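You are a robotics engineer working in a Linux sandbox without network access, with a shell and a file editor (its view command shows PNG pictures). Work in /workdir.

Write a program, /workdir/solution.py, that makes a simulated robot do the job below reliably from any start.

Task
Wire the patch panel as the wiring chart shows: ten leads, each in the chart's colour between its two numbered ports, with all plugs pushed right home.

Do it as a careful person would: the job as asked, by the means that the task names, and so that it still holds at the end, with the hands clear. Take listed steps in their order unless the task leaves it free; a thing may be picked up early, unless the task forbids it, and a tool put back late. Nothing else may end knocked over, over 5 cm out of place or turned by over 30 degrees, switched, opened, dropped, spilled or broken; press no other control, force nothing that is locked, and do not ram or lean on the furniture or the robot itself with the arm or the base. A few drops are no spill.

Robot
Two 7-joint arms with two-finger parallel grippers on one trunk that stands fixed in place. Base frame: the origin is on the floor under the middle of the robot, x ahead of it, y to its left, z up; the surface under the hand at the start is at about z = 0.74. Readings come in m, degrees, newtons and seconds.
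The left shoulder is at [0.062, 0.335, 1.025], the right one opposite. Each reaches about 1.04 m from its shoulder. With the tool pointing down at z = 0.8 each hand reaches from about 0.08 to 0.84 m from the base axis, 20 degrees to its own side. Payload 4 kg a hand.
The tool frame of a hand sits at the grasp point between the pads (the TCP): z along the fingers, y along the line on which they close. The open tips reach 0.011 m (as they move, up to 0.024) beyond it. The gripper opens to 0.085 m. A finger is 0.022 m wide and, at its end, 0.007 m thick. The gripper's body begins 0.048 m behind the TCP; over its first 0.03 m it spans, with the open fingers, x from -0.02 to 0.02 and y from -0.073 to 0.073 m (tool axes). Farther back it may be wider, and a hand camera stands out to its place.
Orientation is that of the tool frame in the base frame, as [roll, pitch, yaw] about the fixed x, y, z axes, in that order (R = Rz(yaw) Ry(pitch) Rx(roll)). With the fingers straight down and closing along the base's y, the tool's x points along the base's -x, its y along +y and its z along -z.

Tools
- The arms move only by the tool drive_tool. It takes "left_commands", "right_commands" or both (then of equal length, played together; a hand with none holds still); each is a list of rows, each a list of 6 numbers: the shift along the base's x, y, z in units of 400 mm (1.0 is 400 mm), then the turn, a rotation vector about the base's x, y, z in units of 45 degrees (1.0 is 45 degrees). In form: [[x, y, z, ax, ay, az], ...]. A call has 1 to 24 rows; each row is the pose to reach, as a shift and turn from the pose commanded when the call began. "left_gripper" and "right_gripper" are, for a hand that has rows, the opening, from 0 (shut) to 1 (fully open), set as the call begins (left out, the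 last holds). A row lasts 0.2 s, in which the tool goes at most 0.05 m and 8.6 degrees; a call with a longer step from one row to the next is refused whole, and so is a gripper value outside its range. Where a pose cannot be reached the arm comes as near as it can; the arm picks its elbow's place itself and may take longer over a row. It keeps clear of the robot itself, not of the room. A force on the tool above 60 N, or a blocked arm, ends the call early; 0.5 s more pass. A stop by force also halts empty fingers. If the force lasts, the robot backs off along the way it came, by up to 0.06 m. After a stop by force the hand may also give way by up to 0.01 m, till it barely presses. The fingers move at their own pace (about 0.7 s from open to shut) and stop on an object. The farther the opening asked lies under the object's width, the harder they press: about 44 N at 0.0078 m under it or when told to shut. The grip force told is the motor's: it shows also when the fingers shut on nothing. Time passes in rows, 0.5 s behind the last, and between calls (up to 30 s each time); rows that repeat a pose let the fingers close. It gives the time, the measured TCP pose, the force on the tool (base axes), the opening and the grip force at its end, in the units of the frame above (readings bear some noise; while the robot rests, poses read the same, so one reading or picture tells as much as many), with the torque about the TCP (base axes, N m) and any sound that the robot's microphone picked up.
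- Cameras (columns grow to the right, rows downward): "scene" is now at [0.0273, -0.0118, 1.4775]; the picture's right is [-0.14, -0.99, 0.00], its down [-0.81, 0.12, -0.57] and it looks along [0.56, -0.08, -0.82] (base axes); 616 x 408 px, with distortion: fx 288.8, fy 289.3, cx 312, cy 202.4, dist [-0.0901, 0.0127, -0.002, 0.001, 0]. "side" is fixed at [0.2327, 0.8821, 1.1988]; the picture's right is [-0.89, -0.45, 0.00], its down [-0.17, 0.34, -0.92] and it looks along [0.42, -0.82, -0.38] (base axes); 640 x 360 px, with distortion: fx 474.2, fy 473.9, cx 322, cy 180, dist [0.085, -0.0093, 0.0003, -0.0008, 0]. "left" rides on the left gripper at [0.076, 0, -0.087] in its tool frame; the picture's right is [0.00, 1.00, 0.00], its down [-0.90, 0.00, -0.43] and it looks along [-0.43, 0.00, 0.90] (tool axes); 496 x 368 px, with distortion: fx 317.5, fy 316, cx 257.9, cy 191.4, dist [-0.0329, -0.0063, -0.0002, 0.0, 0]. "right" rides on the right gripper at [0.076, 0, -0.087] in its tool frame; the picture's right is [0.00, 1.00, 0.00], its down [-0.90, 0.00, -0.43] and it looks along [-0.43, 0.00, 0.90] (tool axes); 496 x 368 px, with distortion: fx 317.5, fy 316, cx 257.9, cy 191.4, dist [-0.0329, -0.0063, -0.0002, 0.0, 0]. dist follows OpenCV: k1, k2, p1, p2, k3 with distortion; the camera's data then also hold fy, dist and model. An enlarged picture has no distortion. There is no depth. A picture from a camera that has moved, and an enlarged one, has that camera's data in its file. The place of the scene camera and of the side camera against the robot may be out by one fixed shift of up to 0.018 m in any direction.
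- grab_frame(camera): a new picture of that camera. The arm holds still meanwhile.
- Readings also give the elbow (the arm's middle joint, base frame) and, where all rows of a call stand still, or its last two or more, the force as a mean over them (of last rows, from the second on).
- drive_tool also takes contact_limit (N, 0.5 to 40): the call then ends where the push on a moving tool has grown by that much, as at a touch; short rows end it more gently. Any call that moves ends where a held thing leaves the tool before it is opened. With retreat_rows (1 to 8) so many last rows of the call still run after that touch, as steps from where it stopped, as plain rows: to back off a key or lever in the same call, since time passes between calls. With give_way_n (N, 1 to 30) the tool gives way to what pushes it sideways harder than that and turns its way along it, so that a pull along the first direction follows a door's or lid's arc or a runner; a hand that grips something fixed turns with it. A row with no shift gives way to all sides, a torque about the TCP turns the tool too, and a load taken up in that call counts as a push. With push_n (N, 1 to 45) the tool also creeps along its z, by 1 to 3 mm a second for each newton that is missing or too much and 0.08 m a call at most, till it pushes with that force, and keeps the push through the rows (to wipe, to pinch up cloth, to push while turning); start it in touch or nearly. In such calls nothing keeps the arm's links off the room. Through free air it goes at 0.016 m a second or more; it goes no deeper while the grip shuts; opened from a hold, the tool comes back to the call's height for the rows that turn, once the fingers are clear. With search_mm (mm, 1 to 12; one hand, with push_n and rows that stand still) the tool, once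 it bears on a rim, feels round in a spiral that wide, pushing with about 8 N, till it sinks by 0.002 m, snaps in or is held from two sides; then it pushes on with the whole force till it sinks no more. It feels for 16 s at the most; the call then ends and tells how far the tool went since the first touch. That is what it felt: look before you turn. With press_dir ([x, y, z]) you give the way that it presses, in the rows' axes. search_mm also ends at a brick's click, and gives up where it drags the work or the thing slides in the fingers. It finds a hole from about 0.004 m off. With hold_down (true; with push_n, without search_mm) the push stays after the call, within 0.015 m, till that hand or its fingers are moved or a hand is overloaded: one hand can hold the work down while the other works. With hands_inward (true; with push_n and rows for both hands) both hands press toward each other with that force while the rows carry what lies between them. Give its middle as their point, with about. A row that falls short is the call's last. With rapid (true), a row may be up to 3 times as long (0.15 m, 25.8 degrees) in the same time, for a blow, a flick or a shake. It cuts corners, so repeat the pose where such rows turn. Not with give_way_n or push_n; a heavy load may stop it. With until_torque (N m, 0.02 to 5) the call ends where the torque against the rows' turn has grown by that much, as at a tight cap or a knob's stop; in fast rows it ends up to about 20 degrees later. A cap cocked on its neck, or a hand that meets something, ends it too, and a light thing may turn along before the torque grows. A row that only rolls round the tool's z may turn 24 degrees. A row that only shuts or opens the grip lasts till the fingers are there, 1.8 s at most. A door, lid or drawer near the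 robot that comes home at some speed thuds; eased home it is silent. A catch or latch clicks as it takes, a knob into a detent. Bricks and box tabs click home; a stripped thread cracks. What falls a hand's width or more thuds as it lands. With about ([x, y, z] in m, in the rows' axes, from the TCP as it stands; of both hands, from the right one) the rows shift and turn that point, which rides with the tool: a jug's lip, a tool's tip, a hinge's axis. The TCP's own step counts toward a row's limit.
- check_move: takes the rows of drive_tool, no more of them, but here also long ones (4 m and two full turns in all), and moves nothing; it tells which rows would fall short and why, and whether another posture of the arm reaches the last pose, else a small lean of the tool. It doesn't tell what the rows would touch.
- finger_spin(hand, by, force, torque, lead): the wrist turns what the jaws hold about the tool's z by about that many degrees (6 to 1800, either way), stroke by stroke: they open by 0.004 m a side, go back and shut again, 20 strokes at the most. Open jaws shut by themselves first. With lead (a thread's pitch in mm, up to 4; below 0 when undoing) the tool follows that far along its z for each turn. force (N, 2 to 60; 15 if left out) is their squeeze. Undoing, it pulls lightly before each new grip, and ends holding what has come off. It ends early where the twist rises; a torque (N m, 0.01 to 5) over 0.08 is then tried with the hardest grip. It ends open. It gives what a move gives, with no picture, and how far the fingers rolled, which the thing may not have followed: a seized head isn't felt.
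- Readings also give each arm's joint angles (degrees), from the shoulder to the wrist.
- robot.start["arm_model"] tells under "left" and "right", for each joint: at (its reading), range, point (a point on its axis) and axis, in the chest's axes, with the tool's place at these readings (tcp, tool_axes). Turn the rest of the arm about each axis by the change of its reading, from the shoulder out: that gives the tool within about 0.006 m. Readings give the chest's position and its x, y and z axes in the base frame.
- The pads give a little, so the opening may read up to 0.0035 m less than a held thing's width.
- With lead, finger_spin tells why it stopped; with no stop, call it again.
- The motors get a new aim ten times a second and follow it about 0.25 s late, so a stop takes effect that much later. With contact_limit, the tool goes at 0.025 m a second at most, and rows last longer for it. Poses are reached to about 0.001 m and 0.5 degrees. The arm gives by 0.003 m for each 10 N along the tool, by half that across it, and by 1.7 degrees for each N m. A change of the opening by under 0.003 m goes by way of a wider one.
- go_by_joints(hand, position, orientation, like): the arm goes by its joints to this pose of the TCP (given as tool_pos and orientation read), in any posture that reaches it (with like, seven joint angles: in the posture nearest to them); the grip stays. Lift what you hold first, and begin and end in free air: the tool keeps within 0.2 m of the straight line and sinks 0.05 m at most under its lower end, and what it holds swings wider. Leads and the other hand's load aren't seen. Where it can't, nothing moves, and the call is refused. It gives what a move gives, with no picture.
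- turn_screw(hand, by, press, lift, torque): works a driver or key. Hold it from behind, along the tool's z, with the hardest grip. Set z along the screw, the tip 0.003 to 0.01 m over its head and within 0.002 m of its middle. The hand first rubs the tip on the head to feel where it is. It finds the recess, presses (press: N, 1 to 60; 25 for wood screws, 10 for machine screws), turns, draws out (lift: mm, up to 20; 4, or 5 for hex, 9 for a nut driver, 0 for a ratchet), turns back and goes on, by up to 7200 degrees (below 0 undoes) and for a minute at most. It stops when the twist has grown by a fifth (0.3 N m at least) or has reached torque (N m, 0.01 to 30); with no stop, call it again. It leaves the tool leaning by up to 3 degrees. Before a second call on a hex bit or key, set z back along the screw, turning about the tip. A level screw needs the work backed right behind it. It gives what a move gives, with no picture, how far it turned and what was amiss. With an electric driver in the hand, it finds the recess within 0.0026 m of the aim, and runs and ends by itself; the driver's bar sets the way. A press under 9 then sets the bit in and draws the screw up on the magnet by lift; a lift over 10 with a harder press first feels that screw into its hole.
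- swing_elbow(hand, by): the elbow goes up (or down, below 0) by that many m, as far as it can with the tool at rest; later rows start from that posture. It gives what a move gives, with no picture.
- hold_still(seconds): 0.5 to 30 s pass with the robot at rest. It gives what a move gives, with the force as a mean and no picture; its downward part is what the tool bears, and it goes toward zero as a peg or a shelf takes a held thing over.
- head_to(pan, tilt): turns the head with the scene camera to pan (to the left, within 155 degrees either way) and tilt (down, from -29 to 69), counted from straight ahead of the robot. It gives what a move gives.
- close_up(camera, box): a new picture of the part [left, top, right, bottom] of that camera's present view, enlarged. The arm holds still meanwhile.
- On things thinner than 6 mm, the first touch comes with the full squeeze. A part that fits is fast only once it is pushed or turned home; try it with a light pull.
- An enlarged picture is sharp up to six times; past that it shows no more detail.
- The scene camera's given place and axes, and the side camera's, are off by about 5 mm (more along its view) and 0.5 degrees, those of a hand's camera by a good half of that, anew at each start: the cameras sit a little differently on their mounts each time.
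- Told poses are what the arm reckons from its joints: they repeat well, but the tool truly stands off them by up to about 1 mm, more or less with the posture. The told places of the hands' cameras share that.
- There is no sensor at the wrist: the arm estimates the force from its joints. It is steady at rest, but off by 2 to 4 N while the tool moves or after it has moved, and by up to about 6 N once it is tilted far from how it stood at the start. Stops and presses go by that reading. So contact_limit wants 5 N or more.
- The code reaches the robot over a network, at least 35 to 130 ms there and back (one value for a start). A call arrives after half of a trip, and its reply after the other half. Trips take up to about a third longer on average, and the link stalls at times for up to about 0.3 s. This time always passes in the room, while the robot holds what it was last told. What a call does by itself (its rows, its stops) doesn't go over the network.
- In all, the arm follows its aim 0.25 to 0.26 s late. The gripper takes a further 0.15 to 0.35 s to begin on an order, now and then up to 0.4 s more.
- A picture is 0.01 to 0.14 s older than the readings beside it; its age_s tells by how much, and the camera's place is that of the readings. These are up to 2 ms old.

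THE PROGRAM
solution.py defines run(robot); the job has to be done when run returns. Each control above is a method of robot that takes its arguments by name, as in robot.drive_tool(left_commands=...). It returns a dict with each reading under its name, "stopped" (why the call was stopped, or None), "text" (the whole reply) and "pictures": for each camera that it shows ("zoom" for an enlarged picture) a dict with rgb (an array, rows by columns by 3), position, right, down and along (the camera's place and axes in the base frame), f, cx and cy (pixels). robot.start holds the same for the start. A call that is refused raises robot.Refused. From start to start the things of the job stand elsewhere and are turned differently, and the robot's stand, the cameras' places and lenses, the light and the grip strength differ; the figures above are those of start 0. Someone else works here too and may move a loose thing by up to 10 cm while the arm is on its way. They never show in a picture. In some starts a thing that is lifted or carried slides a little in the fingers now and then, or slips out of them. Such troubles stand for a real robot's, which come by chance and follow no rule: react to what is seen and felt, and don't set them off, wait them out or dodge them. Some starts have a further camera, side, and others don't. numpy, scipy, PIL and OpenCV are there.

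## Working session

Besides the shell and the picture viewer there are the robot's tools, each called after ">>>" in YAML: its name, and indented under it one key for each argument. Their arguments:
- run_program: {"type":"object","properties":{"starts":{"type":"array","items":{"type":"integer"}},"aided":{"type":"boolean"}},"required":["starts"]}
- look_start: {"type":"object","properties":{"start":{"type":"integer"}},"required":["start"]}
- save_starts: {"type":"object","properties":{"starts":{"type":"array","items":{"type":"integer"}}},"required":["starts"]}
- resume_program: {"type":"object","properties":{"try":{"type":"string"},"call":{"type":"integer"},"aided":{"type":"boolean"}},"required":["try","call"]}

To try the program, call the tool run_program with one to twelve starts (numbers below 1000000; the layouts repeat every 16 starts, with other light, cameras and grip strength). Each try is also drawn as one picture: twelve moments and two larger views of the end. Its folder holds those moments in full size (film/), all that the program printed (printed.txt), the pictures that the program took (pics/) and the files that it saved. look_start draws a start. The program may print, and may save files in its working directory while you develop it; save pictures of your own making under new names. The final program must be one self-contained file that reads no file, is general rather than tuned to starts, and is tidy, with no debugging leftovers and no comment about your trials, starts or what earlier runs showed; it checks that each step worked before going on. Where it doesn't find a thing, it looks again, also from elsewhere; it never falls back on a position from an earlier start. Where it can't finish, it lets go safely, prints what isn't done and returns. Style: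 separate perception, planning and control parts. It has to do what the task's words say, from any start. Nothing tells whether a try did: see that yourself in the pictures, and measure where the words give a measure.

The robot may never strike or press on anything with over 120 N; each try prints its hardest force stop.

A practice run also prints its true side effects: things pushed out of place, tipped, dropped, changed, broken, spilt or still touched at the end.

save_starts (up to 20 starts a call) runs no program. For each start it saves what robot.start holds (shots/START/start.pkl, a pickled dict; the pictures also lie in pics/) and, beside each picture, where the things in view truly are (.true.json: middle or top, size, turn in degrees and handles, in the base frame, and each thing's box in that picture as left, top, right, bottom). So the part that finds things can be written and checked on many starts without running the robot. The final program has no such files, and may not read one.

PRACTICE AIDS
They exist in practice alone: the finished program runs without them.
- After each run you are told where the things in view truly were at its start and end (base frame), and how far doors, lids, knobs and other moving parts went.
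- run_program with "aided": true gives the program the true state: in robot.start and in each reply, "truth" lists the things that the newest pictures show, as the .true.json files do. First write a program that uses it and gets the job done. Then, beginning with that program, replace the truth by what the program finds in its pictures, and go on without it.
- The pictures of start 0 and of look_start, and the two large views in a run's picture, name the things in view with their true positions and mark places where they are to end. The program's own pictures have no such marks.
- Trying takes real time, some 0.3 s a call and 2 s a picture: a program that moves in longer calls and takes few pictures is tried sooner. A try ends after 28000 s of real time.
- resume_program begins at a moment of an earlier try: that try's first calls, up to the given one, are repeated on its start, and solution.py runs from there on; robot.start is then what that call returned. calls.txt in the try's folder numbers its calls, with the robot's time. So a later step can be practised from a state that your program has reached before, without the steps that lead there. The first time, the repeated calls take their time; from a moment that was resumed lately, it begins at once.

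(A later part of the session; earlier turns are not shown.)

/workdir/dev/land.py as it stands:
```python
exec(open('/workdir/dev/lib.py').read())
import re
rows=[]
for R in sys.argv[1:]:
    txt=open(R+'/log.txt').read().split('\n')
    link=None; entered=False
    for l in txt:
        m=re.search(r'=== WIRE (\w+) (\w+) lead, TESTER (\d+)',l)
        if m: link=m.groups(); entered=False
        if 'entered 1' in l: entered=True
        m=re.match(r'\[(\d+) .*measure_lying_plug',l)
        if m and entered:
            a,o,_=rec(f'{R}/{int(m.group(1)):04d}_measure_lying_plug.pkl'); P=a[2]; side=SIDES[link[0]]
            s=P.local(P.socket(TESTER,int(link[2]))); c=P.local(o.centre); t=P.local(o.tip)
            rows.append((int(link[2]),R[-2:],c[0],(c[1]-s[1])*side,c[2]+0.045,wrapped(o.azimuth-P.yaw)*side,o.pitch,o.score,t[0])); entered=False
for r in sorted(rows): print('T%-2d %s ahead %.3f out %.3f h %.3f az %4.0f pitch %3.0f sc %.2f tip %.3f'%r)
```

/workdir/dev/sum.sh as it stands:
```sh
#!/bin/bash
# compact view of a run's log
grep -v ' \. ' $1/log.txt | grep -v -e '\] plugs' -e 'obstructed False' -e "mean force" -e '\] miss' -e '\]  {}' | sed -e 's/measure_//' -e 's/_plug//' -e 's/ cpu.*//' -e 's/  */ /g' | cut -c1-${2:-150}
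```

View /workdir/viz/m.png

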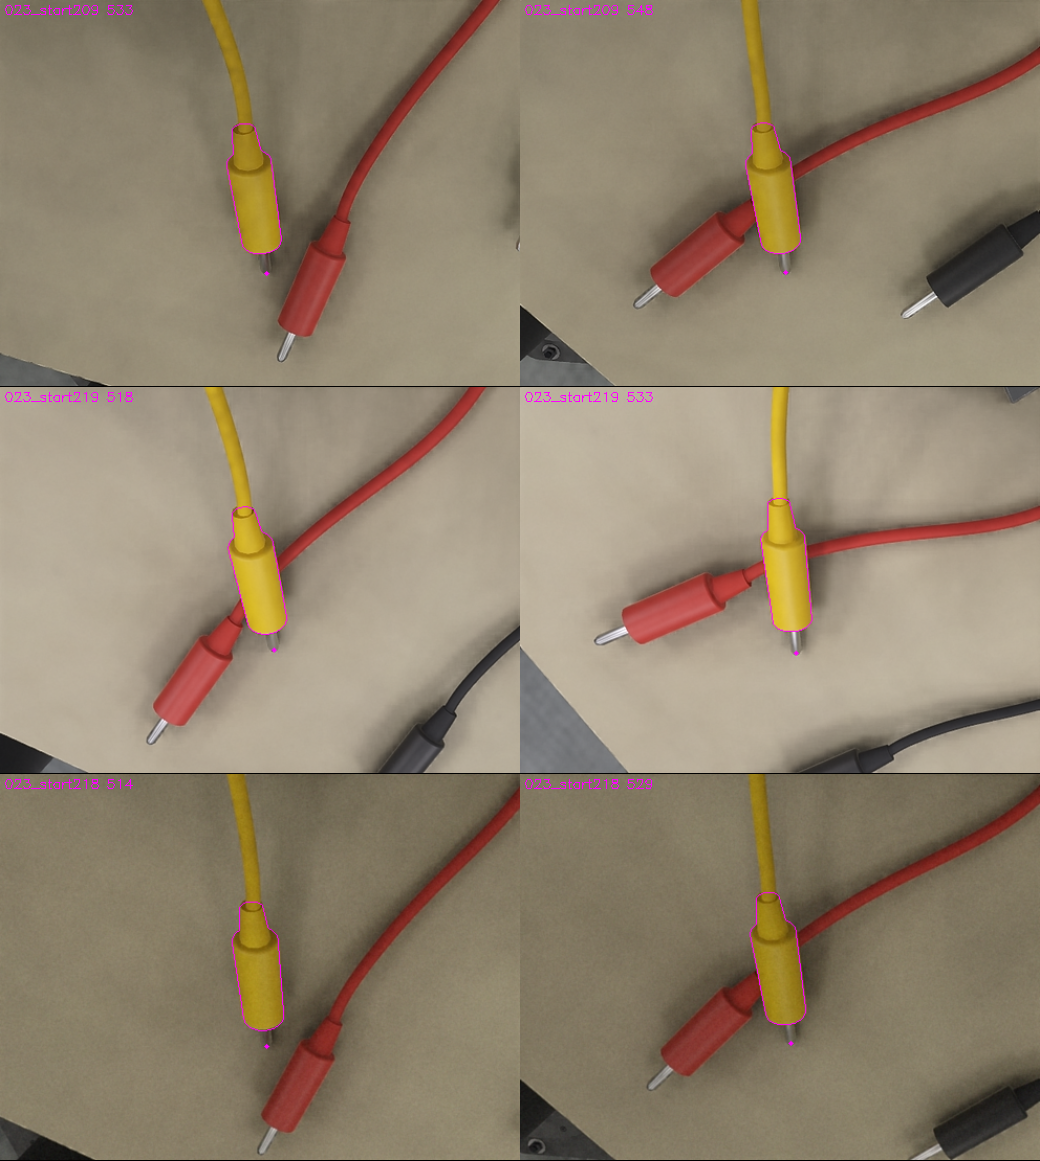

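```bash
cd /workdir; python3 dev/land.py runs/023_start*; for s in 208 209 211 218 219 223; do echo "## $s"; grep PRINT runs/023_start$s/log.txt | sed 's/^\[[0-9]* [0-9]*s\] PRINT //' | cut -c1-140 | sort | uniq -c; done
```

```text
T1  08 ahead -0.160 out 0.031 h 0.008 az  144 pitch  10 sc 0.88 tip -0.183
T1  09 ahead -0.160 out 0.032 h 0.010 az  142 pitch  16 sc 0.88 tip -0.181
T1  11 ahead -0.158 out 0.033 h 0.009 az  142 pitch  18 sc 0.86 tip -0.179
T1  18 ahead -0.128 out 0.000 h 0.010 az   98 pitch  20 sc 0.88 tip -0.131
T1  19 ahead -0.158 out 0.030 h 0.009 az  140 pitch  12 sc 0.88 tip -0.179
T1  23 ahead -0.158 out 0.030 h 0.008 az  142 pitch  12 sc 0.88 tip -0.179
T2  08 ahead -0.143 out 0.033 h 0.014 az  153 pitch  31 sc 0.85 tip -0.164
T2  09 ahead -0.142 out 0.033 h 0.014 az  154 pitch  32 sc 0.83 tip -0.163
T2  11 ahead -0.143 out 0.034 h 0.014 az  152 pitch  31 sc 0.86 tip -0.165
T2  18 ahead -0.139 out 0.034 h 0.014 az  151 pitch  32 sc 0.81 tip -0.160
T2  19 ahead -0.140 out 0.034 h 0.014 az  152 pitch  32 sc 0.85 tip -0.161
T2  23 ahead -0.139 out 0.034 h 0.015 az  151 pitch  32 sc 0.86 tip -0.159
T3  08 ahead -0.160 out 0.031 h 0.009 az  142 pitch  12 sc 0.87 tip -0.182
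T3  09 ahead -0.160 out 0.032 h 0.009 az  143 pitch  13 sc 0.87 tip -0.181
T3  11 ahead -0.162 out 0.030 h 0.007 az  144 pitch  10 sc 0.88 tip -0.184
T3  18 ahead -0.158 out 0.031 h 0.008 az  140 pitch  11 sc 0.87 tip -0.178
T3  19 ahead -0.160 out 0.033 h 0.010 az  143 pitch  16 sc 0.88 tip -0.182
T3  23 ahead -0.159 out 0.032 h 0.008 az  143 pitch  11 sc 0.88 tip -0.181
T5  08 ahead -0.162 out 0.030 h 0.008 az  144 pitch  12 sc 0.81 tip -0.184
T5  09 ahead -0.162 out 0.030 h 0.008 az  145 pitch  11 sc 0.83 tip -0.185
T5  11 ahead -0.157 out 0.029 h 0.008 az  142 pitch  15 sc 0.83 tip -0.179
T5  18 ahead -0.174 out 0.038 h 0.007 az  147 pitch  10 sc 0.84 tip -0.197
T5  19 ahead -0.163 out 0.033 h 0.007 az  144 pitch  10 sc 0.81 tip -0.185
T5  23 ahead -0.159 out 0.033 h 0.009 az  143 pitch  13 sc 0.83 tip -0.180
T7  08 ahead -0.159 out 0.032 h 0.009 az  143 pitch  17 sc 0.87 tip -0.180
T7  09 ahead -0.159 out 0.031 h 0.009 az  143 pitch  15 sc 0.86 tip -0.181
T7  11 ahead -0.161 out 0.031 h 0.008 az  144 pitch  11 sc 0.87 tip -0.183
T7  18 ahead -0.159 out 0.028 h 0.009 az  143 pitch  15 sc 0.86 tip -0.180
T7  19 ahead -0.159 out 0.030 h 0.009 az  142 pitch  14 sc 0.87 tip -0.180
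T7  23 ahead -0.136 out 0.030 h 0.017 az  160 pitch  39 sc 0.87 tip -0.156
T8  08 ahead -0.161 out 0.030 h 0.009 az  143 pitch  15 sc 0.87 tip -0.183
T8  09 ahead -0.161 out 0.031 h 0.009 az  142 pitch  16 sc 0.88 tip -0.182
T8  11 ahead -0.163 out 0.033 h 0.008 az  142 pitch  12 sc 0.88 tip -0.185
T8  18 ahead -0.161 out 0.030 h 0.008 az  143 pitch  14 sc 0.88 tip -0.183
T8  19 ahead -0.160 out 0.029 h 0.009 az  143 pitch  15 sc 0.89 tip -0.181
T8  23 ahead -0.170 out 0.039 h 0.010 az  154 pitch  20 sc 0.88 tip -0.194
T9  08 ahead -0.158 out 0.033 h 0.009 az  142 pitch  14 sc 0.85 tip -0.180
T9  09 ahead -0.154 out 0.036 h 0.010 az  140 pitch  16 sc 0.86 tip -0.175
T9  11 ahead -0.158 out 0.033 h 0.009 az  141 pitch  15 sc 0.82 tip -0.179
T9  18 ahead -0.155 out 0.035 h 0.008 az  140 pitch  15 sc 0.84 tip -0.175
T9  19 ahead -0.161 out 0.029 h 0.009 az  142 pitch  14 sc 0.85 tip -0.182
T9  23 ahead -0.163 out 0.035 h 0.008 az  144 pitch  11 sc 0.85 tip -0.185
T10 08 ahead -0.159 out 0.028 h 0.009 az  143 pitch  15 sc 0.85 tip -0.181
T10 09 ahead -0.158 out 0.029 h 0.009 az  140 pitch  17 sc 0.85 tip -0.179
T10 11 ahead -0.160 out 0.029 h 0.008 az  142 pitch  15 sc 0.84 tip -0.181
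T10 18 ahead -0.159 out 0.030 h 0.009 az  141 pitch  16 sc 0.83 tip -0.180
T10 19 ahead -0.158 out 0.032 h 0.008 az  142 pitch  16 sc 0.87 tip -0.179
T10 23 ahead -0.161 out 0.027 h 0.009 az  143 pitch  14 sc 0.84 tip -0.183
T11 08 ahead -0.159 out 0.032 h 0.008 az  143 pitch  13 sc 0.88 tip -0.180
T11 09 ahead -0.160 out 0.031 h 0.008 az  142 pitch  13 sc 0.88 tip -0.181
T11 11 ahead -0.169 out 0.019 h 0.009 az  147 pitch  16 sc 0.87 tip -0.191
T11 11 ahead -0.168 out 0.037 h 0.013 az  142 pitch  20 sc 0.86 tip -0.189
T11 11 ahead -0.165 out 0.019 h 0.009 az  146 pitch  17 sc 0.87 tip -0.187
T11 11 ahead -0.163 out 0.016 h 0.010 az  144 pitch  17 sc 0.87 tip -0.184
T11 18 ahead -0.158 out 0.033 h 0.009 az  143 pitch  15 sc 0.87 tip -0.179
T11 19 ahead -0.159 out 0.032 h 0.009 az  142 pitch  15 sc 0.86 tip -0.181
T11 23 ahead -0.160 out 0.031 h 0.009 az  141 pitch  16 sc 0.85 tip -0.181
T12 08 ahead -0.140 out 0.030 h 0.015 az  156 pitch  32 sc 0.87 tip -0.162
T12 09 ahead -0.161 out 0.032 h 0.010 az  168 pitch  20 sc 0.88 tip -0.186
T12 09 ahead -0.160 out 0.035 h 0.011 az  163 pitch  23 sc 0.88 tip -0.185
T12 09 ahead -0.151 out 0.030 h 0.012 az  155 pitch  24 sc 0.88 tip -0.174
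T12 09 ahead -0.149 out 0.068 h 0.010 az  167 pitch  20 sc 0.87 tip -0.174
T12 09 ahead -0.147 out 0.033 h 0.012 az  160 pitch  26 sc 0.88 tip -0.171
T12 09 ahead -0.147 out 0.070 h 0.010 az  166 pitch  21 sc 0.88 tip -0.173
T12 09 ahead -0.147 out 0.067 h 0.011 az  165 pitch  21 sc 0.88 tip -0.172
T12 09 ahead -0.146 out 0.065 h 0.010 az  165 pitch  20 sc 0.88 tip -0.171
T12 09 ahead -0.146 out 0.070 h 0.010 az  165 pitch  20 sc 0.88 tip -0.171
T12 09 ahead -0.145 out 0.069 h 0.011 az  164 pitch  21 sc 0.88 tip -0.171
T12 11 ahead -0.140 out 0.034 h 0.016 az  154 pitch  32 sc 0.88 tip -0.161
T12 18 ahead -0.155 out 0.031 h 0.012 az  164 pitch  25 sc 0.88 tip -0.180
T12 18 ahead -0.153 out 0.043 h 0.010 az -180 pitch  19 sc 0.86 tip -0.179
T12 18 ahead -0.152 out 0.035 h 0.012 az  156 pitch  24 sc 0.87 tip -0.175
T12 18 ahead -0.143 out 0.069 h 0.010 az  164 pitch  20 sc 0.87 tip -0.168
T12 18 ahead -0.142 out 0.071 h 0.010 az  164 pitch  20 sc 0.86 tip -0.167
T12 18 ahead -0.140 out 0.032 h 0.014 az  154 pitch  29 sc 0.88 tip -0.162
T12 19 ahead -0.157 out 0.016 h 0.012 az  166 pitch  25 sc 0.88 tip -0.182
T12 19 ahead -0.149 out 0.060 h 0.011 az  171 pitch  21 sc 0.87 tip -0.175
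T12 19 ahead -0.148 out 0.062 h 0.011 az  169 pitch  21 sc 0.87 tip -0.174
T12 19 ahead -0.148 out 0.063 h 0.010 az  168 pitch  20 sc 0.88 tip -0.173
T12 19 ahead -0.148 out 0.064 h 0.010 az  167 pitch  20 sc 0.88 tip -0.173
T12 19 ahead -0.148 out 0.063 h 0.011 az  170 pitch  21 sc 0.87 tip -0.173
T12 19 ahead -0.147 out 0.062 h 0.011 az  166 pitch  22 sc 0.88 tip -0.172
T12 19 ahead -0.147 out 0.064 h 0.010 az  168 pitch  20 sc 0.88 tip -0.172
T12 19 ahead -0.143 out 0.071 h 0.011 az  163 pitch  21 sc 0.87 tip -0.168
T12 19 ahead -0.136 out 0.047 h 0.014 az  148 pitch  30 sc 0.88 tip -0.157
T12 23 ahead -0.141 out 0.032 h 0.014 az  152 pitch  30 sc 0.88 tip -0.163
## 208
      1 All ten leads are wired and pushed home.
## 209
      1 Not done: yellow lead, TESTER 12 to FIXTURE 12.
      1 black lead, TESTER 5 to FIXTURE 5: the right arm fell short of its aim
      2 yellow lead, TESTER 12 to FIXTURE 12: the fingers did not get down to the plug
      9 yellow lead, TESTER 12 to FIXTURE 12: the free plug cannot be taken where it lies, so the lead is laid anew
      1 yellow lead, TESTER 3 to FIXTURE 4: the right arm was stopped (stopped (right hand): the held thing left the tool)
## 211
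      1 Not done: green lead, TESTER 11 to FIXTURE 11.
      8 green lead, TESTER 11 to FIXTURE 11: the fingers did not get down to the plug
      3 green lead, TESTER 11 to FIXTURE 11: the free plug cannot be taken where it lies, so the lead is laid anew
## 218
      1 Not done: yellow lead, TESTER 12 to FIXTURE 12.
      4 red lead, TESTER 1 to FIXTURE 2: the fingers did not get down to the plug
      1 red lead, TESTER 1 to FIXTURE 2: the right arm was stopped (stopped in row 2 (right hand): the arm was blocked)
      5 red lead, TESTER 1 to FIXTURE 2: the right arm was stopped (stopped in row 3 (right hand): the arm was blocked)
      1 yellow lead, TESTER 12 to FIXTURE 12: the fingers did not close on the plug alone
      5 yellow lead, TESTER 12 to FIXTURE 12: the fingers did not get down to the plug
      5 yellow lead, TESTER 12 to FIXTURE 12: the free plug cannot be taken where it lies, so the lead is laid anew
## 219
      1 Not done: yellow lead, TESTER 12 to FIXTURE 12.
      2 red lead, TESTER 1 to FIXTURE 2: the fingers did not get down to the plug
     10 yellow lead, TESTER 12 to FIXTURE 12: the free plug cannot be taken where it lies, so the lead is laid anew
      1 yellow lead, TESTER 12 to FIXTURE 12: the plug has slid too far in the fingers
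## 223
      1 All ten leads are wired and pushed home.
      1 yellow lead, TESTER 3 to FIXTURE 4: the right arm fell short of its aim
```

```bash
cd /workdir; python3 dev/land.py runs/022_start* | grep -e '^T3 ' -e '^T10'
```

```text
Traceback (most recent call last):
  File "/workdir/dev/land.py", line 5, in <module>
    txt=open(R+'/log.txt').read().split('\n')
        ~~~~^^^^^^^^^^^^^^
FileNotFoundError: [Errno 2] No such file or directory: 'runs/022_start208/log.txt'
```

```bash
cd /workdir; grep -n -B14 -A6 "fell short" runs/023_start209/log.txt | cut -c1-210 | sed 's/  */ /g'; echo; grep -n -B14 -A3 "fell short" runs/023_start223/log.txt | cut -c1-210| sed 's/  */ /g'; echo;  grep -n -B12 -A8 "PRINT.*held thing" runs/023_start209/log.txt | cut -c1-230| sed 's/  */ /g'
```

```text
1324-[1187 1957s] . drive r [0.4701, -0.1579, 0.7646] F [0.7, -0.1, -0.1] w 0.0279 q [-8, 53, -48, 105, 54, 48, 109] {'contact_limit': 9.0} 
1325-[1188 1958s] . drive r [0.4703, -0.1581, 0.7648] F [0.5, -0.1, 0.0] w 0.0121 q [-8, 53, -48, 105, 54, 48, 109] {'right_gripper': 0.0} 
1326-[1189 1962s] . drive r [0.4446, -0.159, 1.0757] F [0.9, -0.1, 0.5] w 0.0117 q [-21, 25, -70, 86, 28, 82, 128] 
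1327-[1190 1966s] . go_by r [0.419, -0.0633, 1.09] F [1.5, -0.6, -2.1] w 0.0121 q [-47, 36, -87, 103, -3, 49, 61] 
1328-[1191 1967s] . drive r [0.4189, -0.063, 1.0899] F [1.4, -0.4, -2.4] w 0.0121 q [-47, 36, -87, 103, -3, 49, 61] 
1329-[1192 1967s] swing
1330-[1194 1978s] . drive r [0.4175, 0.2588, 0.8184] F [-0.4, -0.8, -1.3] w 0.0117 q [52, 68, -28, 36, 26, 79, 22] 
1331-[1195 1979s] . drive r [0.4175, 0.2743, 0.7737] F [1.6, -0.7, -0.4] w 0.0117 q [53, 73, -27, 32, 26, 78, 22] 
1332-[1196 1980s] . drive r [0.4176, 0.2742, 0.7661] F [-0.2, -0.3, 1.6] w 0.0117 q [53, 74, -27, 33, 26, 77, 22] {'contact_limit': 8.0} 
1333-[1197 1982s] . drive r [0.4176, 0.2742, 0.7661] F [-0.5, -0.5, 1.7] w 0.0275 q [53, 74, -27, 33, 26, 77, 22] {'right_gripper': 0.32941176470588235} 
1334-[1198 1982s] . drive r [0.4176, 0.2738, 0.8161] F [-0.3, -1.8, -1.7] w 0.0275 q [54, 71, -27, 30, 25, 82, 23] 
1335-[1199 1984s] . drive r [0.4173, 0.2726, 0.9354] F [-0.7, -0.4, 1.2] w 0.0275 q [59, 72, -25, 2, 25, 106, 30] {'right hand out of reach, approached as far as the arm can': 'row 5 (row 5: joint 4 at its e
1336-[1200 1985s] . drive r [0.4168, 0.2719, 0.942] F [0.5, -0.8, 0.1] w 0.0275 q [59, 71, -25, 4, 25, 106, 30] {'right hand out of reach, approached as far as the arm can': 'row 1 (row 1: joint 4 at its end
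1337-[1200 1985s] REFUSED go_by_joints it found no way there; nothing moved
1338:[1200 1985s] PRINT black lead, TESTER 5 to FIXTURE 5: the right arm fell short of its aim
1339-[1201 1987s] . drive r [0.4156, 0.2701, 0.9541] F [0.8, 0.2, -0.5] w 0.0275 q [59, 70, -25, 3, 25, 106, 30] 
1340-[1202 1993s] . go_by r [0.4541, -0.2306, 1.0409] F [0.4, -0.3, 0.6] w 0.0275 q [-41, 29, -86, 99, 38, 74, -51] 
1341-[1203 1994s] . drive r [0.4542, -0.2304, 1.0409] F [0.2, -0.5, 0.1] w 0.0275 q [-41, 29, -86, 99, 38, 74, -51] 
1342-[1204 1997s] . go_by l [0.4075, 0.1891, 0.9804] F [-2.6, -0.2, 1.3] w 0.0275 q [-34, 32, -87, 111, 44, 67, -68] 
1343-[1205 1998s] . drive l [0.4078, 0.1894, 0.9804] F [-2.3, 0.3, 1.4] w 0.0275 q [-34, 32, -87, 111, 44, 67, -68] {'left_gripper': 0.32941176470588235} 
1344-[1206 1998s] plugs black [([0.398, -0.015], -100, 1.24), ([0.421, 0.274], 90, 1.22)]

707-[667 1099s] . drive r [0.3995, -0.2438, 0.7647] F [-0.4, -0.2, 0.6] w 0.0284 q [-23, 50, -55, 123, 65, 44, 86] {'contact_limit': 9.0} 
708-[668 1100s] . drive r [0.3995, -0.2437, 0.7646] F [-0.2, -0.8, 0.4] w 0.0117 q [-23, 50, -55, 123, 65, 44, 86] {'right_gripper': 0.0} 
709-[669 1103s] . drive r [0.4425, -0.1577, 1.0759] F [-0.6, -0.4, -0.3] w 0.0117 q [-21, 30, -78, 86, 34, 87, 106] 
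710-[670 1107s] . go_by r [0.4179, -0.0627, 1.0895] F [-0.8, 0.2, 0.7] w 0.0121 q [-47, 36, -87, 102, -3, 49, 62] 
711-[671 1108s] . drive r [0.4178, -0.0625, 1.0895] F [-1.9, 0.1, 0.4] w 0.0121 q [-47, 36, -87, 102, -3, 49, 62] 
712-[682 1112s] swing 0.0s [-3, -17, -250] 0.0s [-3, -16, -250] 0.0s [-3, -16, -250] 1.9s [-4, -8, -251] 1.9s [-4, -8, -251] 1.9s [-4, -8, -251] 4.1s [-4, -8, -251] 4.1s [-4, -8, -251] 4.1s [-4, -8, -251]
713-[683 1118s] . drive r [0.4192, 0.2593, 0.8204] F [-0.6, 0.0, -1.0] w 0.0117 q [52, 68, -28, 35, 26, 80, 22] 
714-[684 1120s] . drive r [0.4189, 0.2744, 0.7743] F [-0.7, -0.9, -0.2] w 0.0117 q [54, 74, -27, 31, 26, 79, 23] 
715-[685 1121s] . drive r [0.4183, 0.274, 0.766] F [-1.0, -0.1, -0.7] w 0.0117 q [54, 74, -26, 32, 26, 78, 23] {'contact_limit': 8.0} 
716-[686 1122s] . drive r [0.4173, 0.2739, 0.7657] F [-0.5, -0.1, 0.2] w 0.0284 q [54, 74, -26, 32, 26, 78, 23] {'right_gripper': 0.32941176470588235} 
717-[687 1124s] . drive r [0.4169, 0.2752, 0.8161] F [-1.1, -0.1, -0.7] w 0.0284 q [54, 71, -26, 29, 25, 83, 24] 
718-[688 1125s] . drive r [0.4173, 0.273, 0.9366] F [0.1, 0.1, -0.6] w 0.0284 q [59, 71, -25, 4, 25, 105, 30] {'right hand out of reach, approached as far as the arm can': 'row 5 (row 5: joint 4 at its end (
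719-[689 1126s] . drive r [0.4162, 0.2726, 0.9413] F [-0.6, 1.4, -0.4] w 0.0284 q [59, 72, -25, 1, 25, 107, 30] {'right hand out of reach, approached as far as the arm can': 'row 1 (row 1: joint 4 at its end
720-[689 1126s] REFUSED go_by_joints it found no way there; nothing moved
721:[689 1126s] PRINT yellow lead, TESTER 3 to FIXTURE 4: the right arm fell short of its aim
722-[690 1128s] . drive r [0.4156, 0.2705, 0.9541] F [0.0, 0.9, -0.1] w 0.0284 q [59, 71, -25, 2, 24, 107, 30] 
723-[691 1133s] . go_by r [0.4529, -0.1801, 1.041] F [-0.2, -0.2, -0.2] w 0.0284 q [-30, 31, -84, 96, 40, 77, -60] 
724-[692 1134s] . drive r [0.4531, -0.18, 1.0407] F [-0.7, -0.6, -0.2] w 0.0284 q [-30, 32, -84, 96, 40, 77, -60] 

1445-[1295 2136s] measure_lying_plug yellow [ 0.414 -0.0712 0.7497] az -156 pitch 20 low -0.7 score 0.88 truth-est [0.7237 0.9878 0.9848] cpu 1.3
1446-[1295 2136s] found by right zone side local [-0.1645 -0.2009 -0.0353] az -156
1447-[1295 2136s] obstructed True
1448-[1295 2136s] grip right inserts False slant -70 bank 0
1449-[1296 2139s] . drive r [0.3702, -0.0589, 0.9548] F [0.4, 0.1, -0.5] w 0.0275 q [0, 34, -64, 99, 32, 68, -43] 
1450-[1297 2149s] . go_by r [0.4136, -0.0715, 0.955] F [0.8, -0.7, 1.2] w 0.0275 q [-1, 35, -58, 94, 31, 69, 139] 
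1451-[1298 2151s] . drive r [0.4136, -0.0715, 0.8213] F [0.1, 0.4, 0.2] w 0.0275 q [5, 45, -49, 105, 43, 51, 129] {'right_gripper': 0.32941176470588235} 
1452-[1299 2152s] . drive r [0.4137, -0.071, 0.7843] F [-0.7, -1.5, -0.8] w 0.0275 q [7, 48, -45, 106, 47, 46, 126] 
1453-[1300 2153s] . drive r [0.4137, -0.0712, 0.7717] F [0.8, -0.2, 0.5] w 0.0275 q [8, 50, -44, 106, 48, 45, 125] {'contact_limit': 9.0} 
1454-[1301 2155s] . drive r [0.4137, -0.0713, 0.7718] F [0.8, -0.7, 0.5] w 0.0117 q [8, 50, -44, 106, 48, 45, 125] {'right_gripper': 0.0} 
1455-[1302 2158s] . drive r [0.4413, -0.0616, 1.0627] F [3.7, -1.4, -6.3] w 0.0117 q [-2, 29, -62, 81, 29, 81, 144] 
1456-[1303 2161s] . go_by r [0.4222, -0.0553, 1.0451] F [-0.1, 0.0, 1.3] w 0.0 q [0, 38, -60, 72, 21, 91, 109] {'stopped': 'stopped (right hand): the held thing left the tool; the commanded pose is now the measured one', 'heard
1457:[1303 2161s] PRINT yellow lead, TESTER 3 to FIXTURE 4: the right arm was stopped (stopped (right hand): the held thing left the tool)
1458-[1304 2162s] . drive r [0.4218, -0.0547, 1.0452] F [0.2, -0.5, 1.5] w 0.0279 q [0, 38, -60, 72, 21, 91, 109] {'right_gripper': 0.32941176470588235} 
1459-[1305 2163s] . drive r [0.4302, -0.0574, 1.1045] F [0.3, -1.3, -1.9] w 0.0279 q [3, 37, -60, 61, 20, 101, 111] 
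1460-[1306 2172s] . go_by r [0.4535, -0.2302, 1.0404] F [-0.1, -1.6, 0.6] w 0.0279 q [-41, 29, -86, 99, 38, 74, -51] 
1461-[1307 2173s] . drive r [0.4535, -0.2302, 1.0404] F [-0.3, -1.1, 0.7] w 0.0279 q [-41, 29, -86, 99, 38, 74, -51] 
1462-[1308 2176s] . go_by l [0.4077, 0.1888, 0.9803] F [-2.1, -0.3, -0.7] w 0.0209 q [-34, 31, -87, 111, 44, 66, -69] 
1463-[1309 2178s] . drive l [0.4078, 0.1892, 0.9804] F [-2.2, 0.5, -0.3] w 0.0279 q [-34, 32, -87, 111, 43, 67, -68] {'left_gripper': 0.32941176470588235} 
1464-[1310 2178s] plugs yellow []
1465-[1311 2182s] . go_by l [0.4503, 0.4902, 1.0401] F [-2.0, -1.6, 2.3] w 0.0279 q [-78, 42, -97, 96, 45, 81, -21] 
```

```bash
cd /workdir; for s in 208 209 211 218 219 223; do echo "## $s"; awk '/=== WIRE/{l=$5" "$6" "$9} /swing/{f=1} f&&/right_gripper|left_gripper/{print l, $6,$7,$8,$9; f=0}' runs/023_start$s/log.txt | tr '\n' ';'; echo; done; echo; dev/sum.sh runs/023_start218 170 | awk '/WIRE left red/{f=1} f' | head -40;  dev/sum.sh runs/023_start219 170 | awk '/WIRE left red/{f=1} f' | head -20
```

```text
## 208
left green 7 [0.4189, 0.1241, 0.7668] F;right red 8 [0.4195, -0.1646, 0.7682] F;right black 9 [0.4198, -0.1652, 0.7652] F;right blue 10 [0.4192, -0.1651, 0.7654] F;right green 11 [0.4195, -0.1652, 0.7658] F;left black 5 [0.4183, 0.1239, 0.7672] F;left yellow 3 [0.4186, 0.1241, 0.7669] F;left red 1 [0.4184, 0.1244, 0.767] F;
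## 209
left green 7 [0.418, 0.274, 0.7659] F;right red 8 [0.417, -0.0145, 0.7662] F;right black 9 [0.4179, -0.0144, 0.7661] F;right blue 10 [0.4176, -0.014, 0.7653] F;right green 11 [0.4173, -0.0139, 0.7653] F;left black 5 [0.4176, 0.2742, 0.7661] F;left yellow 3 [0.4175, 0.2737, 0.7665] F;left red 1 [0.4172, 0.2734, 0.7662] F;
## 211
left green 7 [0.3675, 0.2222, 0.7664] F;right red 8 [0.3697, -0.0652, 0.7658] F;right black 9 [0.3691, -0.0653, 0.7684] F;right blue 10 [0.3697, -0.0649, 0.7658] F;right green 11 [0.3696, -0.0645, 0.7657] F;left black 5 [0.368, 0.2226, 0.7661] F;left yellow 3 [0.3679, 0.2229, 0.766] F;left red 1 [0.3682, 0.2223, 0.7659] F;
## 218
left green 7 [0.4688, 0.2243, 0.7664] F;right red 8 [0.4679, -0.0147, 0.7659] F;right black 9 [0.4679, -0.0146, 0.7655] F;right blue 10 [0.4676, -0.0146, 0.7657] F;right green 11 [0.4679, -0.0142, 0.7654] F;left black 5 [0.4689, 0.2249, 0.7667] F;left yellow 3 [0.4684, 0.2245, 0.7661] F;left red 1 [0.4682, -0.0099, 0.772] F;
## 219
left green 7 [0.3189, 0.1739, 0.7688] F;right red 8 [0.3171, -0.113, 0.7658] F;right black 9 [0.3172, -0.1135, 0.7657] F;right blue 10 [0.3173, -0.113, 0.7653] F;right green 11 [0.3168, -0.1144, 0.7673] F;right yellow 12 [0.3174, -0.1053, 0.7675] F;left black 5 [0.3187, 0.1753, 0.7677] F;left yellow 3 [0.3182, 0.1748, 0.7671] F;left red 1 [0.3184, 0.1742, 0.7678] F;
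## 223
left green 7 [0.4177, 0.0356, 0.7687] F;right red 8 [0.4192, 0.0366, 0.7655] F;right black 9 [0.419, 0.0369, 0.7686] F;right blue 10 [0.4191, 0.0367, 0.7686] F;right green 11 [0.4192, 0.0363, 0.7658] F;left black 5 [0.4178, 0.2747, 0.7658] F;left yellow 3 [0.4173, 0.2739, 0.7657] F;left red 1 [0.418, 0.2744, 0.7655] F;

[1186 1891s] === WIRE left red lead, TESTER 1 to FIXTURE 2 checkpoint 1186
[1196 1905s] lying red [ 0.4513 -0.0992 0.7459] az -173 pitch -0 low -0.7 score 0.89 truth-est [-0.3031 -0.5345 0.1056]
[1196 1905s] found by right zone side local [-0.1771 -0.2297 -0.0397] az -173
[1196 1905s] obstructed True
[1196 1905s] grip right inserts False slant -90 bank 0
[1201 1922s] PRINT red lead, TESTER 1 to FIXTURE 2: the fingers did not get down to the plug
[1220 1954s] lying red [ 0.4513 -0.0993 0.7463] az -173 pitch -0 low -0.3 score 0.89 truth-est [-0.3129 -0.4982 -0.2898]
[1220 1954s] found by right zone side local [-0.177 -0.2298 -0.0393] az -173
[1220 1954s] obstructed True
[1220 1954s] grip right inserts False slant -90 bank 0
[1225 1971s] PRINT red lead, TESTER 1 to FIXTURE 2: the fingers did not get down to the plug
[1244 2002s] lying red [ 0.4512 -0.0994 0.7456] az -173 pitch -0 low -0.9 score 0.88 truth-est [-0.2031 -0.3762 0.3772]
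[1244 2002s] found by right zone side local [-0.1772 -0.2299 -0.0399] az -173
[1244 2002s] obstructed True
[1244 2002s] grip right inserts False slant -90 bank 0
[1249 2019s] PRINT red lead, TESTER 1 to FIXTURE 2: the fingers did not get down to the plug
[1268 2050s] lying red [ 0.4514 -0.0995 0.7462] az -173 pitch -0 low -0.4 score 0.89 truth-est [-0.4438 -0.2898 -0.185 ]
[1268 2050s] found by right zone side local [-0.1769 -0.23 -0.0394] az -173
[1268 2050s] obstructed True
[1268 2050s] grip right inserts False slant -90 bank 0
[1273 2068s] PRINT red lead, TESTER 1 to FIXTURE 2: the fingers did not get down to the plug
[1305 2122s] lying red [0.6077 0.1409 0.8822] az 36 pitch 38 low 123.4 score 0.12 
[1312 2138s] PRINT red lead, TESTER 1 to FIXTURE 2: the right arm was stopped (stopped in row 3 (right hand): the arm was blocked)
[1316 2143s] PRINT red lead, TESTER 1 to FIXTURE 2: the right arm was stopped (stopped in row 3 (right hand): the arm was blocked)
[1317 2145s] PRINT red lead, TESTER 1 to FIXTURE 2: the right arm was stopped (stopped in row 3 (right hand): the arm was blocked)
[1342 2192s] lying red [0.7077 0.0844 0.756 ] az 146 pitch -61 low 1.2 score 0.22 
[1351 2223s] lying red [0.6932 0.1205 0.8028] az -87 pitch 36 low 45.7 score 0.20 
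[1364 2256s] PRINT red lead, TESTER 1 to FIXTURE 2: the right arm was stopped (stopped in row 2 (right hand): the arm was blocked)
[1367 2260s] PRINT red lead, TESTER 1 to FIXTURE 2: the right arm was stopped (stopped in row 3 (right hand): the arm was blocked)
[1368 2261s] PRINT red lead, TESTER 1 to FIXTURE 2: the right arm was stopped (stopped in row 3 (right hand): the arm was blocked)
[1399 2309s] lying red [0.6292 0.1688 0.8436] az -129 pitch 53 low 79.8 score 0.02 
[1424 2353s] lying red [ 0.7412 -0.0975 0.7465] az -5 pitch 1 low -0.2 score 0.89 truth-est [-1.1507 -0.3838 -0.5186]
[1424 2353s] found by right zone side local [ 0.1128 -0.2278 -0.039 ] az -5
[1424 2353s] grip right inserts False slant 65 bank 12
[1441 2376s] swing 0.0s [-11, 41, -247] 0.0s [-11, 41, -247] 0.0s [-11, 41, -247] 2.0s [-11, 41, -247] 2.0s [-11, 41, -247] 2.0s [-11, 41, -247] 4.4s [-11, 41, -247] 4.4s
[1457 2408s] lying red [0.4638 0.2704 0.7462] az 91 pitch -1 low 0.4 score 0.89 truth-est [ 0.2444 -0.3945 -0.1868]
[1457 2408s] found by left zone front local [-0.1639 0.1406 -0.0385] az 91
[1457 2408s] grip left inserts True slant 60 bank 0
[1467 2428s] held red score 2.58 dtip ax 0.6 n -1.0 y 0.3 rot 0.2 truth-est [ 0.0805 -0.7149 -0.0653]
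[1469 2432s] entered 1 1 [ 0.1 0.3 -4.4]
[1508 2441s] === WIRE left red lead, TESTER 1 to FIXTURE 2 checkpoint 1508
[1518 2455s] lying red [ 0.3007 -0.1904 0.7456] az 177 pitch -0 low -0.4 score 0.73 truth-est [0.2747 0.2956 0.3899]
[1518 2455s] found by right zone side local [-0.1774 -0.2201 -0.0394] az 177
[1518 2455s] obstructed True
[1518 2455s] grip right inserts False slant -90 bank 0
[1523 2476s] PRINT red lead, TESTER 1 to FIXTURE 2: the fingers did not get down to the plug
[1542 2509s] lying red [ 0.3003 -0.189 0.7453] az 177 pitch -0 low -0.7 score 0.73 truth-est [ 0.7436 -0.1425 0.6565]
[1542 2509s] found by right zone side local [-0.1779 -0.2187 -0.0397] az 177
[1542 2509s] obstructed True
[1542 2509s] grip right inserts False slant -90 bank 0
[1547 2531s] PRINT red lead, TESTER 1 to FIXTURE 2: the fingers did not get down to the plug
[1566 2564s] lying red [ 0.3021 -0.1783 0.7459] az 173 pitch -0 low -0.2 score 0.89 truth-est [0.8501 0.0905 0.1053]
[1566 2564s] found by right zone side local [-0.176 -0.208 -0.0391] az 173
[1566 2564s] obstructed True
[1566 2564s] grip right inserts False slant -90 bank 0
[1586 2594s] swing 0.0s [26, -1, -250] 0.0s [24, -1, -251] 0.0s [22, -1, -251] 2.0s [3, -4, -252] 2.0s [3, -4, -252] 2.0s [3, -4, -252] 4.4s [2, -4, -252] 4.4s [2, -4, -2
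[1602 2628s] lying red [0.3203 0.1733 0.7461] az 93 pitch -0 low 0.2 score 0.89 truth-est [ 0.8081 -1.3305 -0.0628]
[1602 2628s] found by left zone front local [-0.1574 0.1421 -0.0387] az 93
[1602 2628s] grip left inserts True slant 60 bank 0
[1612 2648s] held red score 2.61 dtip ax 0.9 n -0.4 y 0.6 rot 2.7 truth-est [ 0.7546 -1.7253 2.1826]
```

```bash
cd /workdir; awk -F'[[ ]' '$2>=1290 && $2<=1322' runs/023_start218/log.txt | sed 's/  */ /g' | cut -c1-200; grep calibrated runs/023_start218/log.txt | cut -c1-150
```

```text
[1290 2098s] plugs red [([0.449, -0.099], -180, 1.22)]
[1291 2103s] . go_by r [0.5026, -0.2295, 1.0411] F [-0.6, 0.7, 0.2] w 0.0276 q [-33, 32, -77, 91, 39, 76, -47] 
[1292 2104s] . drive r [0.503, -0.2293, 1.0411] F [-0.9, 0.4, -0.2] w 0.0276 q [-33, 32, -76, 91, 39, 76, -47] 
[1293 2107s] . go_by l [0.5585, 0.1893, 0.98] F [-1.3, 2.2, 0.5] w 0.0276 q [-18, 39, -62, 86, 42, 70, -50] 
[1294 2108s] . drive l [0.5586, 0.1895, 0.98] F [-1.3, 1.7, 0.4] w 0.0276 q [-18, 39, -62, 86, 42, 70, -50] {'left_gripper': 0.32941176470588235} 
[1295 2108s] plugs red [([0.677, 0.082], -110, 0.77), ([0.586, 0.109], -150, 0.76)]
[1296 2111s] . go_by l [0.502, 0.4899, 1.0399] F [1.0, -2.1, -0.6] w 0.0276 q [-68, 40, -84, 88, 42, 78, -16] 
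[1297 2112s] . drive l [0.5023, 0.4897, 1.04] F [1.0, -1.7, -0.7] w 0.0276 q [-68, 40, -84, 88, 42, 78, -16] 
[1298 2116s] . go_by r [0.5596, 0.0709, 0.98] F [-0.3, -1.8, 1.3] w 0.0276 q [26, 49, -40, 54, 38, 81, -59] 
[1299 2117s] . drive r [0.5599, 0.0707, 0.9808] F [-0.4, -1.9, 1.8] w 0.0276 q [26, 49, -40, 54, 38, 81, -59] {'right_gripper': 0.32941176470588235} 
[1300 2117s] plugs red [([0.672, 0.198], 0, 0.82), ([0.58, 0.122], -110, 0.76), ([0.606, 0.161], -130, 0.69)]
[1301 2120s] . drive r [0.5988, 0.1051, 0.8819] F [-2.3, -1.1, 1.6] w 0.0276 q [21, 61, -49, 52, 43, 71, -8] 
[1302 2120s] plugs red [([0.586, 0.121], -130, 0.76), ([0.617, 0.158], 50, 0.75)]
[1303 2121s] . drive r [0.5547, 0.1395, 0.8788] F [1.2, -5.6, -2.8] w 0.0285 q [25, 60, -49, 56, 44, 70, -16] 
[1304 2122s] . drive r [0.5538, 0.1419, 0.8806] F [3.6, -8.0, -4.8] w 0.0288 q [26, 60, -49, 55, 44, 70, -15] 
[1305 2122s] plugs red [([0.658, 0.139], 40, 0.86)]
[1305 2122s] measure_lying_plug red [0.6077 0.1409 0.8822] az 36 pitch 38 low 123.4 score 0.12 cpu 6.3
[1306 2131s] . drive r [0.5573, 0.0745, 0.9848] F [-0.8, 0.2, 0.6] w 0.0276 q [27, 48, -39, 54, 37, 80, -59] {'right_gripper': 0.32941176470588235} 
[1307 2132s] . drive r [0.5592, 0.0707, 0.9806] F [0.3, -0.3, 1.1] w 0.0276 q [27, 48, -39, 54, 37, 80, -59] 
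[1308 2132s] plugs red [([0.665, 0.201], 160, 0.83), ([0.581, 0.119], -70, 0.75), ([0.612, 0.168], -130, 0.71)]
[1309 2135s] . drive r [0.5847, 0.1696, 0.8558] F [-2.0, -6.1, 2.3] w 0.0279 q [45, 56, -22, 66, 62, 55, -91] 
[1310 2136s] . drive r [0.5841, 0.1709, 0.8531] F [-1.9, -5.6, 2.5] w 0.0285 q [45, 56, -22, 67, 62, 53, -92] 
[1311 2136s] plugs red [([0.671, 0.174], -180, 0.8), ([0.634, 0.158], 50, 0.69)]
[1312 2138s] . drive r [0.5937, 0.1866, 0.8434] F [-2.1, -11.2, 1.7] w 0.0304 q [49, 63, -20, 52, 58, 64, -84] {'stopped': 'stopped in row 3 (right hand): the arm was blocked; the commanded pose is no
[1312 2138s] PRINT red lead, TESTER 1 to FIXTURE 2: the right arm was stopped (stopped in row 3 (right hand): the arm was blocked)
[1313 2139s] . drive r [0.5938, 0.1867, 0.8433] F [-2.2, -11.5, 2.0] w 0.0304 q [49, 63, -20, 52, 58, 64, -84] {'right_gripper': 0.32941176470588235} {'stops so far': 1}
[1314 2140s] . drive r [0.5759, 0.1806, 0.8765] F [3.2, -19.5, -8.1] w 0.0307 q [49, 60, -22, 53, 57, 69, -83] {'stops so far': 1}
[1315 2142s] . drive r [0.5753, 0.1779, 0.8665] F [1.3, -7.6, -1.2] w 0.0295 q [50, 61, -21, 52, 57, 69, -82] {'stopped': 'stopped in row 2 (right hand): the arm was blocked; the commanded pose is now
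[1316 2143s] . drive r [0.5743, 0.1647, 0.8869] F [0.6, -1.7, -3.6] w 0.0285 q [50, 62, -21, 46, 52, 76, -74] {'stopped': 'stopped in row 3 (right hand): the arm was blocked; the commanded pose is now
[1316 2143s] PRINT red lead, TESTER 1 to FIXTURE 2: the right arm was stopped (stopped in row 3 (right hand): the arm was blocked)
[1317 2145s] . drive r [0.5736, 0.156, 0.9069] F [-1.7, -1.1, -1.7] w 0.0285 q [51, 62, -20, 40, 50, 83, -68] {'stopped': 'stopped in row 3 (right hand): the arm was blocked; the commanded pose is now
[1317 2145s] PRINT red lead, TESTER 1 to FIXTURE 2: the right arm was stopped (stopped in row 3 (right hand): the arm was blocked)
[1318 2146s] . drive r [0.5739, 0.1555, 0.9555] F [-1.6, -2.0, 0.9] w 0.0285 q [52, 60, -19, 34, 49, 88, -63] {'stops so far': 4}
[1319 2150s] . go_by r [0.5025, -0.23, 1.0409] F [-1.6, -0.9, -0.1] w 0.0285 q [-33, 32, -76, 91, 38, 75, -47] {'stops so far': 4}
[1320 2152s] . drive r [0.5027, -0.2298, 1.0406] F [-1.6, -1.2, -0.1] w 0.0285 q [-33, 32, -76, 91, 38, 75, -47] {'stops so far': 4}
[1321 2152s] . drive l [0.5021, 0.4896, 1.0396] F [0.2, -0.4, 0.6] w 0.0276 q [-68, 40, -84, 88, 42, 78, -16] {'left_gripper': 0.32941176470588235} {'stops so far': 4}
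[1322 2152s] plugs red []
[16 44s] calibrated left Panel(centre=array([0.6278, 0.1298, 0.7847]), yaw=np.float64(0.014247762260245645)) [ 3.0321  1.3315 -5.5216 -3.2458  7.6157 
[27 74s] calibrated right Panel(centre=array([0.6285, 0.1304, 0.7856]), yaw=np.float64(-0.03495080565959611)) [-0.269  -0.4832 -1.8051  0.8878 -2.1246
```

```bash
cd /workdir; cp -r src /tmp/src_v6a; cat dev/ed.py; sed -n 1,75p src/p3_plugs.py
```

```text
def sub(path, old, new, count=1):
    s=open(path).read(); assert s.count(old)>=1,(path,old[:60]); open(path,'w').write(s.replace(old,new,count))
def cut(path, start, end, new):
    s=open(path).read(); i=s.index(start); j=s.index(end,i) if end else len(s); open(path,'w').write(s[:i]+new+s[j:])
# ---- plugs --------------------------------------------------------------------------

def past_fingers(view, points):
    """Which points a hand camera sees above its own fingers."""
    local = (points - view.origin) @ view.axes
    return local[..., 1] < 0.125 * local[..., 2]


def behind_panel(view, points, panel):
    """Which points the panel hides or nearly hides."""
    rays = points - view.origin
    share = (panel.centre[2] - view.origin[2]) / rays[..., 2:]
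    return panel.covers(view.origin + rays * share, 0.002) | panel.covers(points, 0.012)


def plug_template(azimuth):
    """A kernel, at a millimetre to the pixel, that answers to a lying plug with its cable behind it."""
    grid = level_grid(np.zeros(3), 0.06, 0.06, 0.001)
    ahead, aside = grid @ heading(azimuth), np.abs(grid @ heading(azimuth + 90.0))
    half = BODY_LENGTH / 2
    parts = ((1.0, (np.abs(ahead) < half - 0.001) & (aside < 0.005)),
             (0.25, (ahead < -half) & (ahead > -half - 0.011) & (aside < 0.0025)),
             (-0.6, (np.abs(ahead) < half + 0.008) & (aside > 0.0075) & (aside < 0.0105)),
             (-0.5, (ahead > half + 0.004) & (ahead < half + 0.012) & (aside < 0.006)),
             (-0.3, (ahead < -half - 0.007) & (ahead > -half - 0.014) & (aside > 0.0045) & (aside < 0.0075)))
    return sum(weight * part / part.sum() for weight, part in parts).astype(np.float32)


class TableMap:
    """A hand camera's picture, laid flat at the height of plugs that lie on the table or the panel."""
    STEP = 0.001

    def __init__(self, view, panel, around, size, on_panel=False):
        height = (panel.centre[2] if on_panel else panel.table_z) + BODY_RADIUS
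        self.grid = level_grid(np.array([around[0], around[1], height]), size[0], size[1], self.STEP)
        rgb, seen = view.sample(self.grid)
        seen &= past_fingers(view, self.grid)
        self.seen = seen & (panel.covers(self.grid) if on_panel else ~behind_panel(view, self.grid, panel))
        ground = backdrop(rgb[self.seen]) if self.seen.sum() > 100 else view.ground
        self.masks = {colour: colour_mask(rgb, colour, ground).astype(np.float32) for colour in COLOURS}
        self.clutter = np.max(list(self.masks.values()), axis=0)
        self.surface = self.seen if on_panel else self.table_top(rgb)

    def table_top(self, rgb):
        """The hull of what has the commonest colour: that leaves out the floor and the table's edges."""
        top = np.zeros(self.seen.shape, np.uint8)
        bright = self.seen & (self.clutter < 0.1)
        if bright.any():
            chroma = cv2.blur(chroma_of(rgb), (3, 3))
            bare = bright & (np.linalg.norm(chroma - np.median(chroma[bright], axis=0), axis=-1) < 0.07)
            patches = cv2.findNonZero(cv2.morphologyEx(bare.astype(np.uint8), cv2.MORPH_OPEN, np.ones((9, 9))))
            if patches is not None:
                cv2.fillConvexPoly(top, cv2.convexHull(patches), 1)
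        return top > 0

    def at(self, image, points, outside):
        """The values of one of the map's images at these points."""
        cells = np.round((self.grid[0, 0] - points)[..., :2] / self.STEP).astype(int)
        inside = np.all((cells >= 0) & (cells < image.shape), axis=-1)
        cells[~inside] = 0
        return np.where(inside & self.seen[cells[..., 0], cells[..., 1]], image[cells[..., 0], cells[..., 1]], outside)

    def plugs(self, colour):
        """The plugs of this colour, the clearest first."""
        mask = np.where(self.seen, self.masks[colour], 0.4).astype(np.float32)
        azimuths = np.arange(-180.0, 180.0, 10.0)
        best, index = np.full(mask.shape, -1.0, np.float32), np.zeros(mask.shape, int)
        for k, azimuth in enumerate(azimuths):
            answer = cv2.filter2D(mask, -1, plug_template(azimuth), borderType=cv2.BORDER_CONSTANT)
            index[answer > best] = k
            best = np.maximum(best, answer)
        best[cv2.erode((self.seen & self.surface).astype(np.uint8), np.ones((11, 11)), borderValue=0) == 0] = 0.0
        best[cv2.blur(self.clutter * self.seen, (71, 71)) > 0.5] = 0.0
        plugs = []
        while best.max() > 0.68 and len(plugs) < 6:
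```

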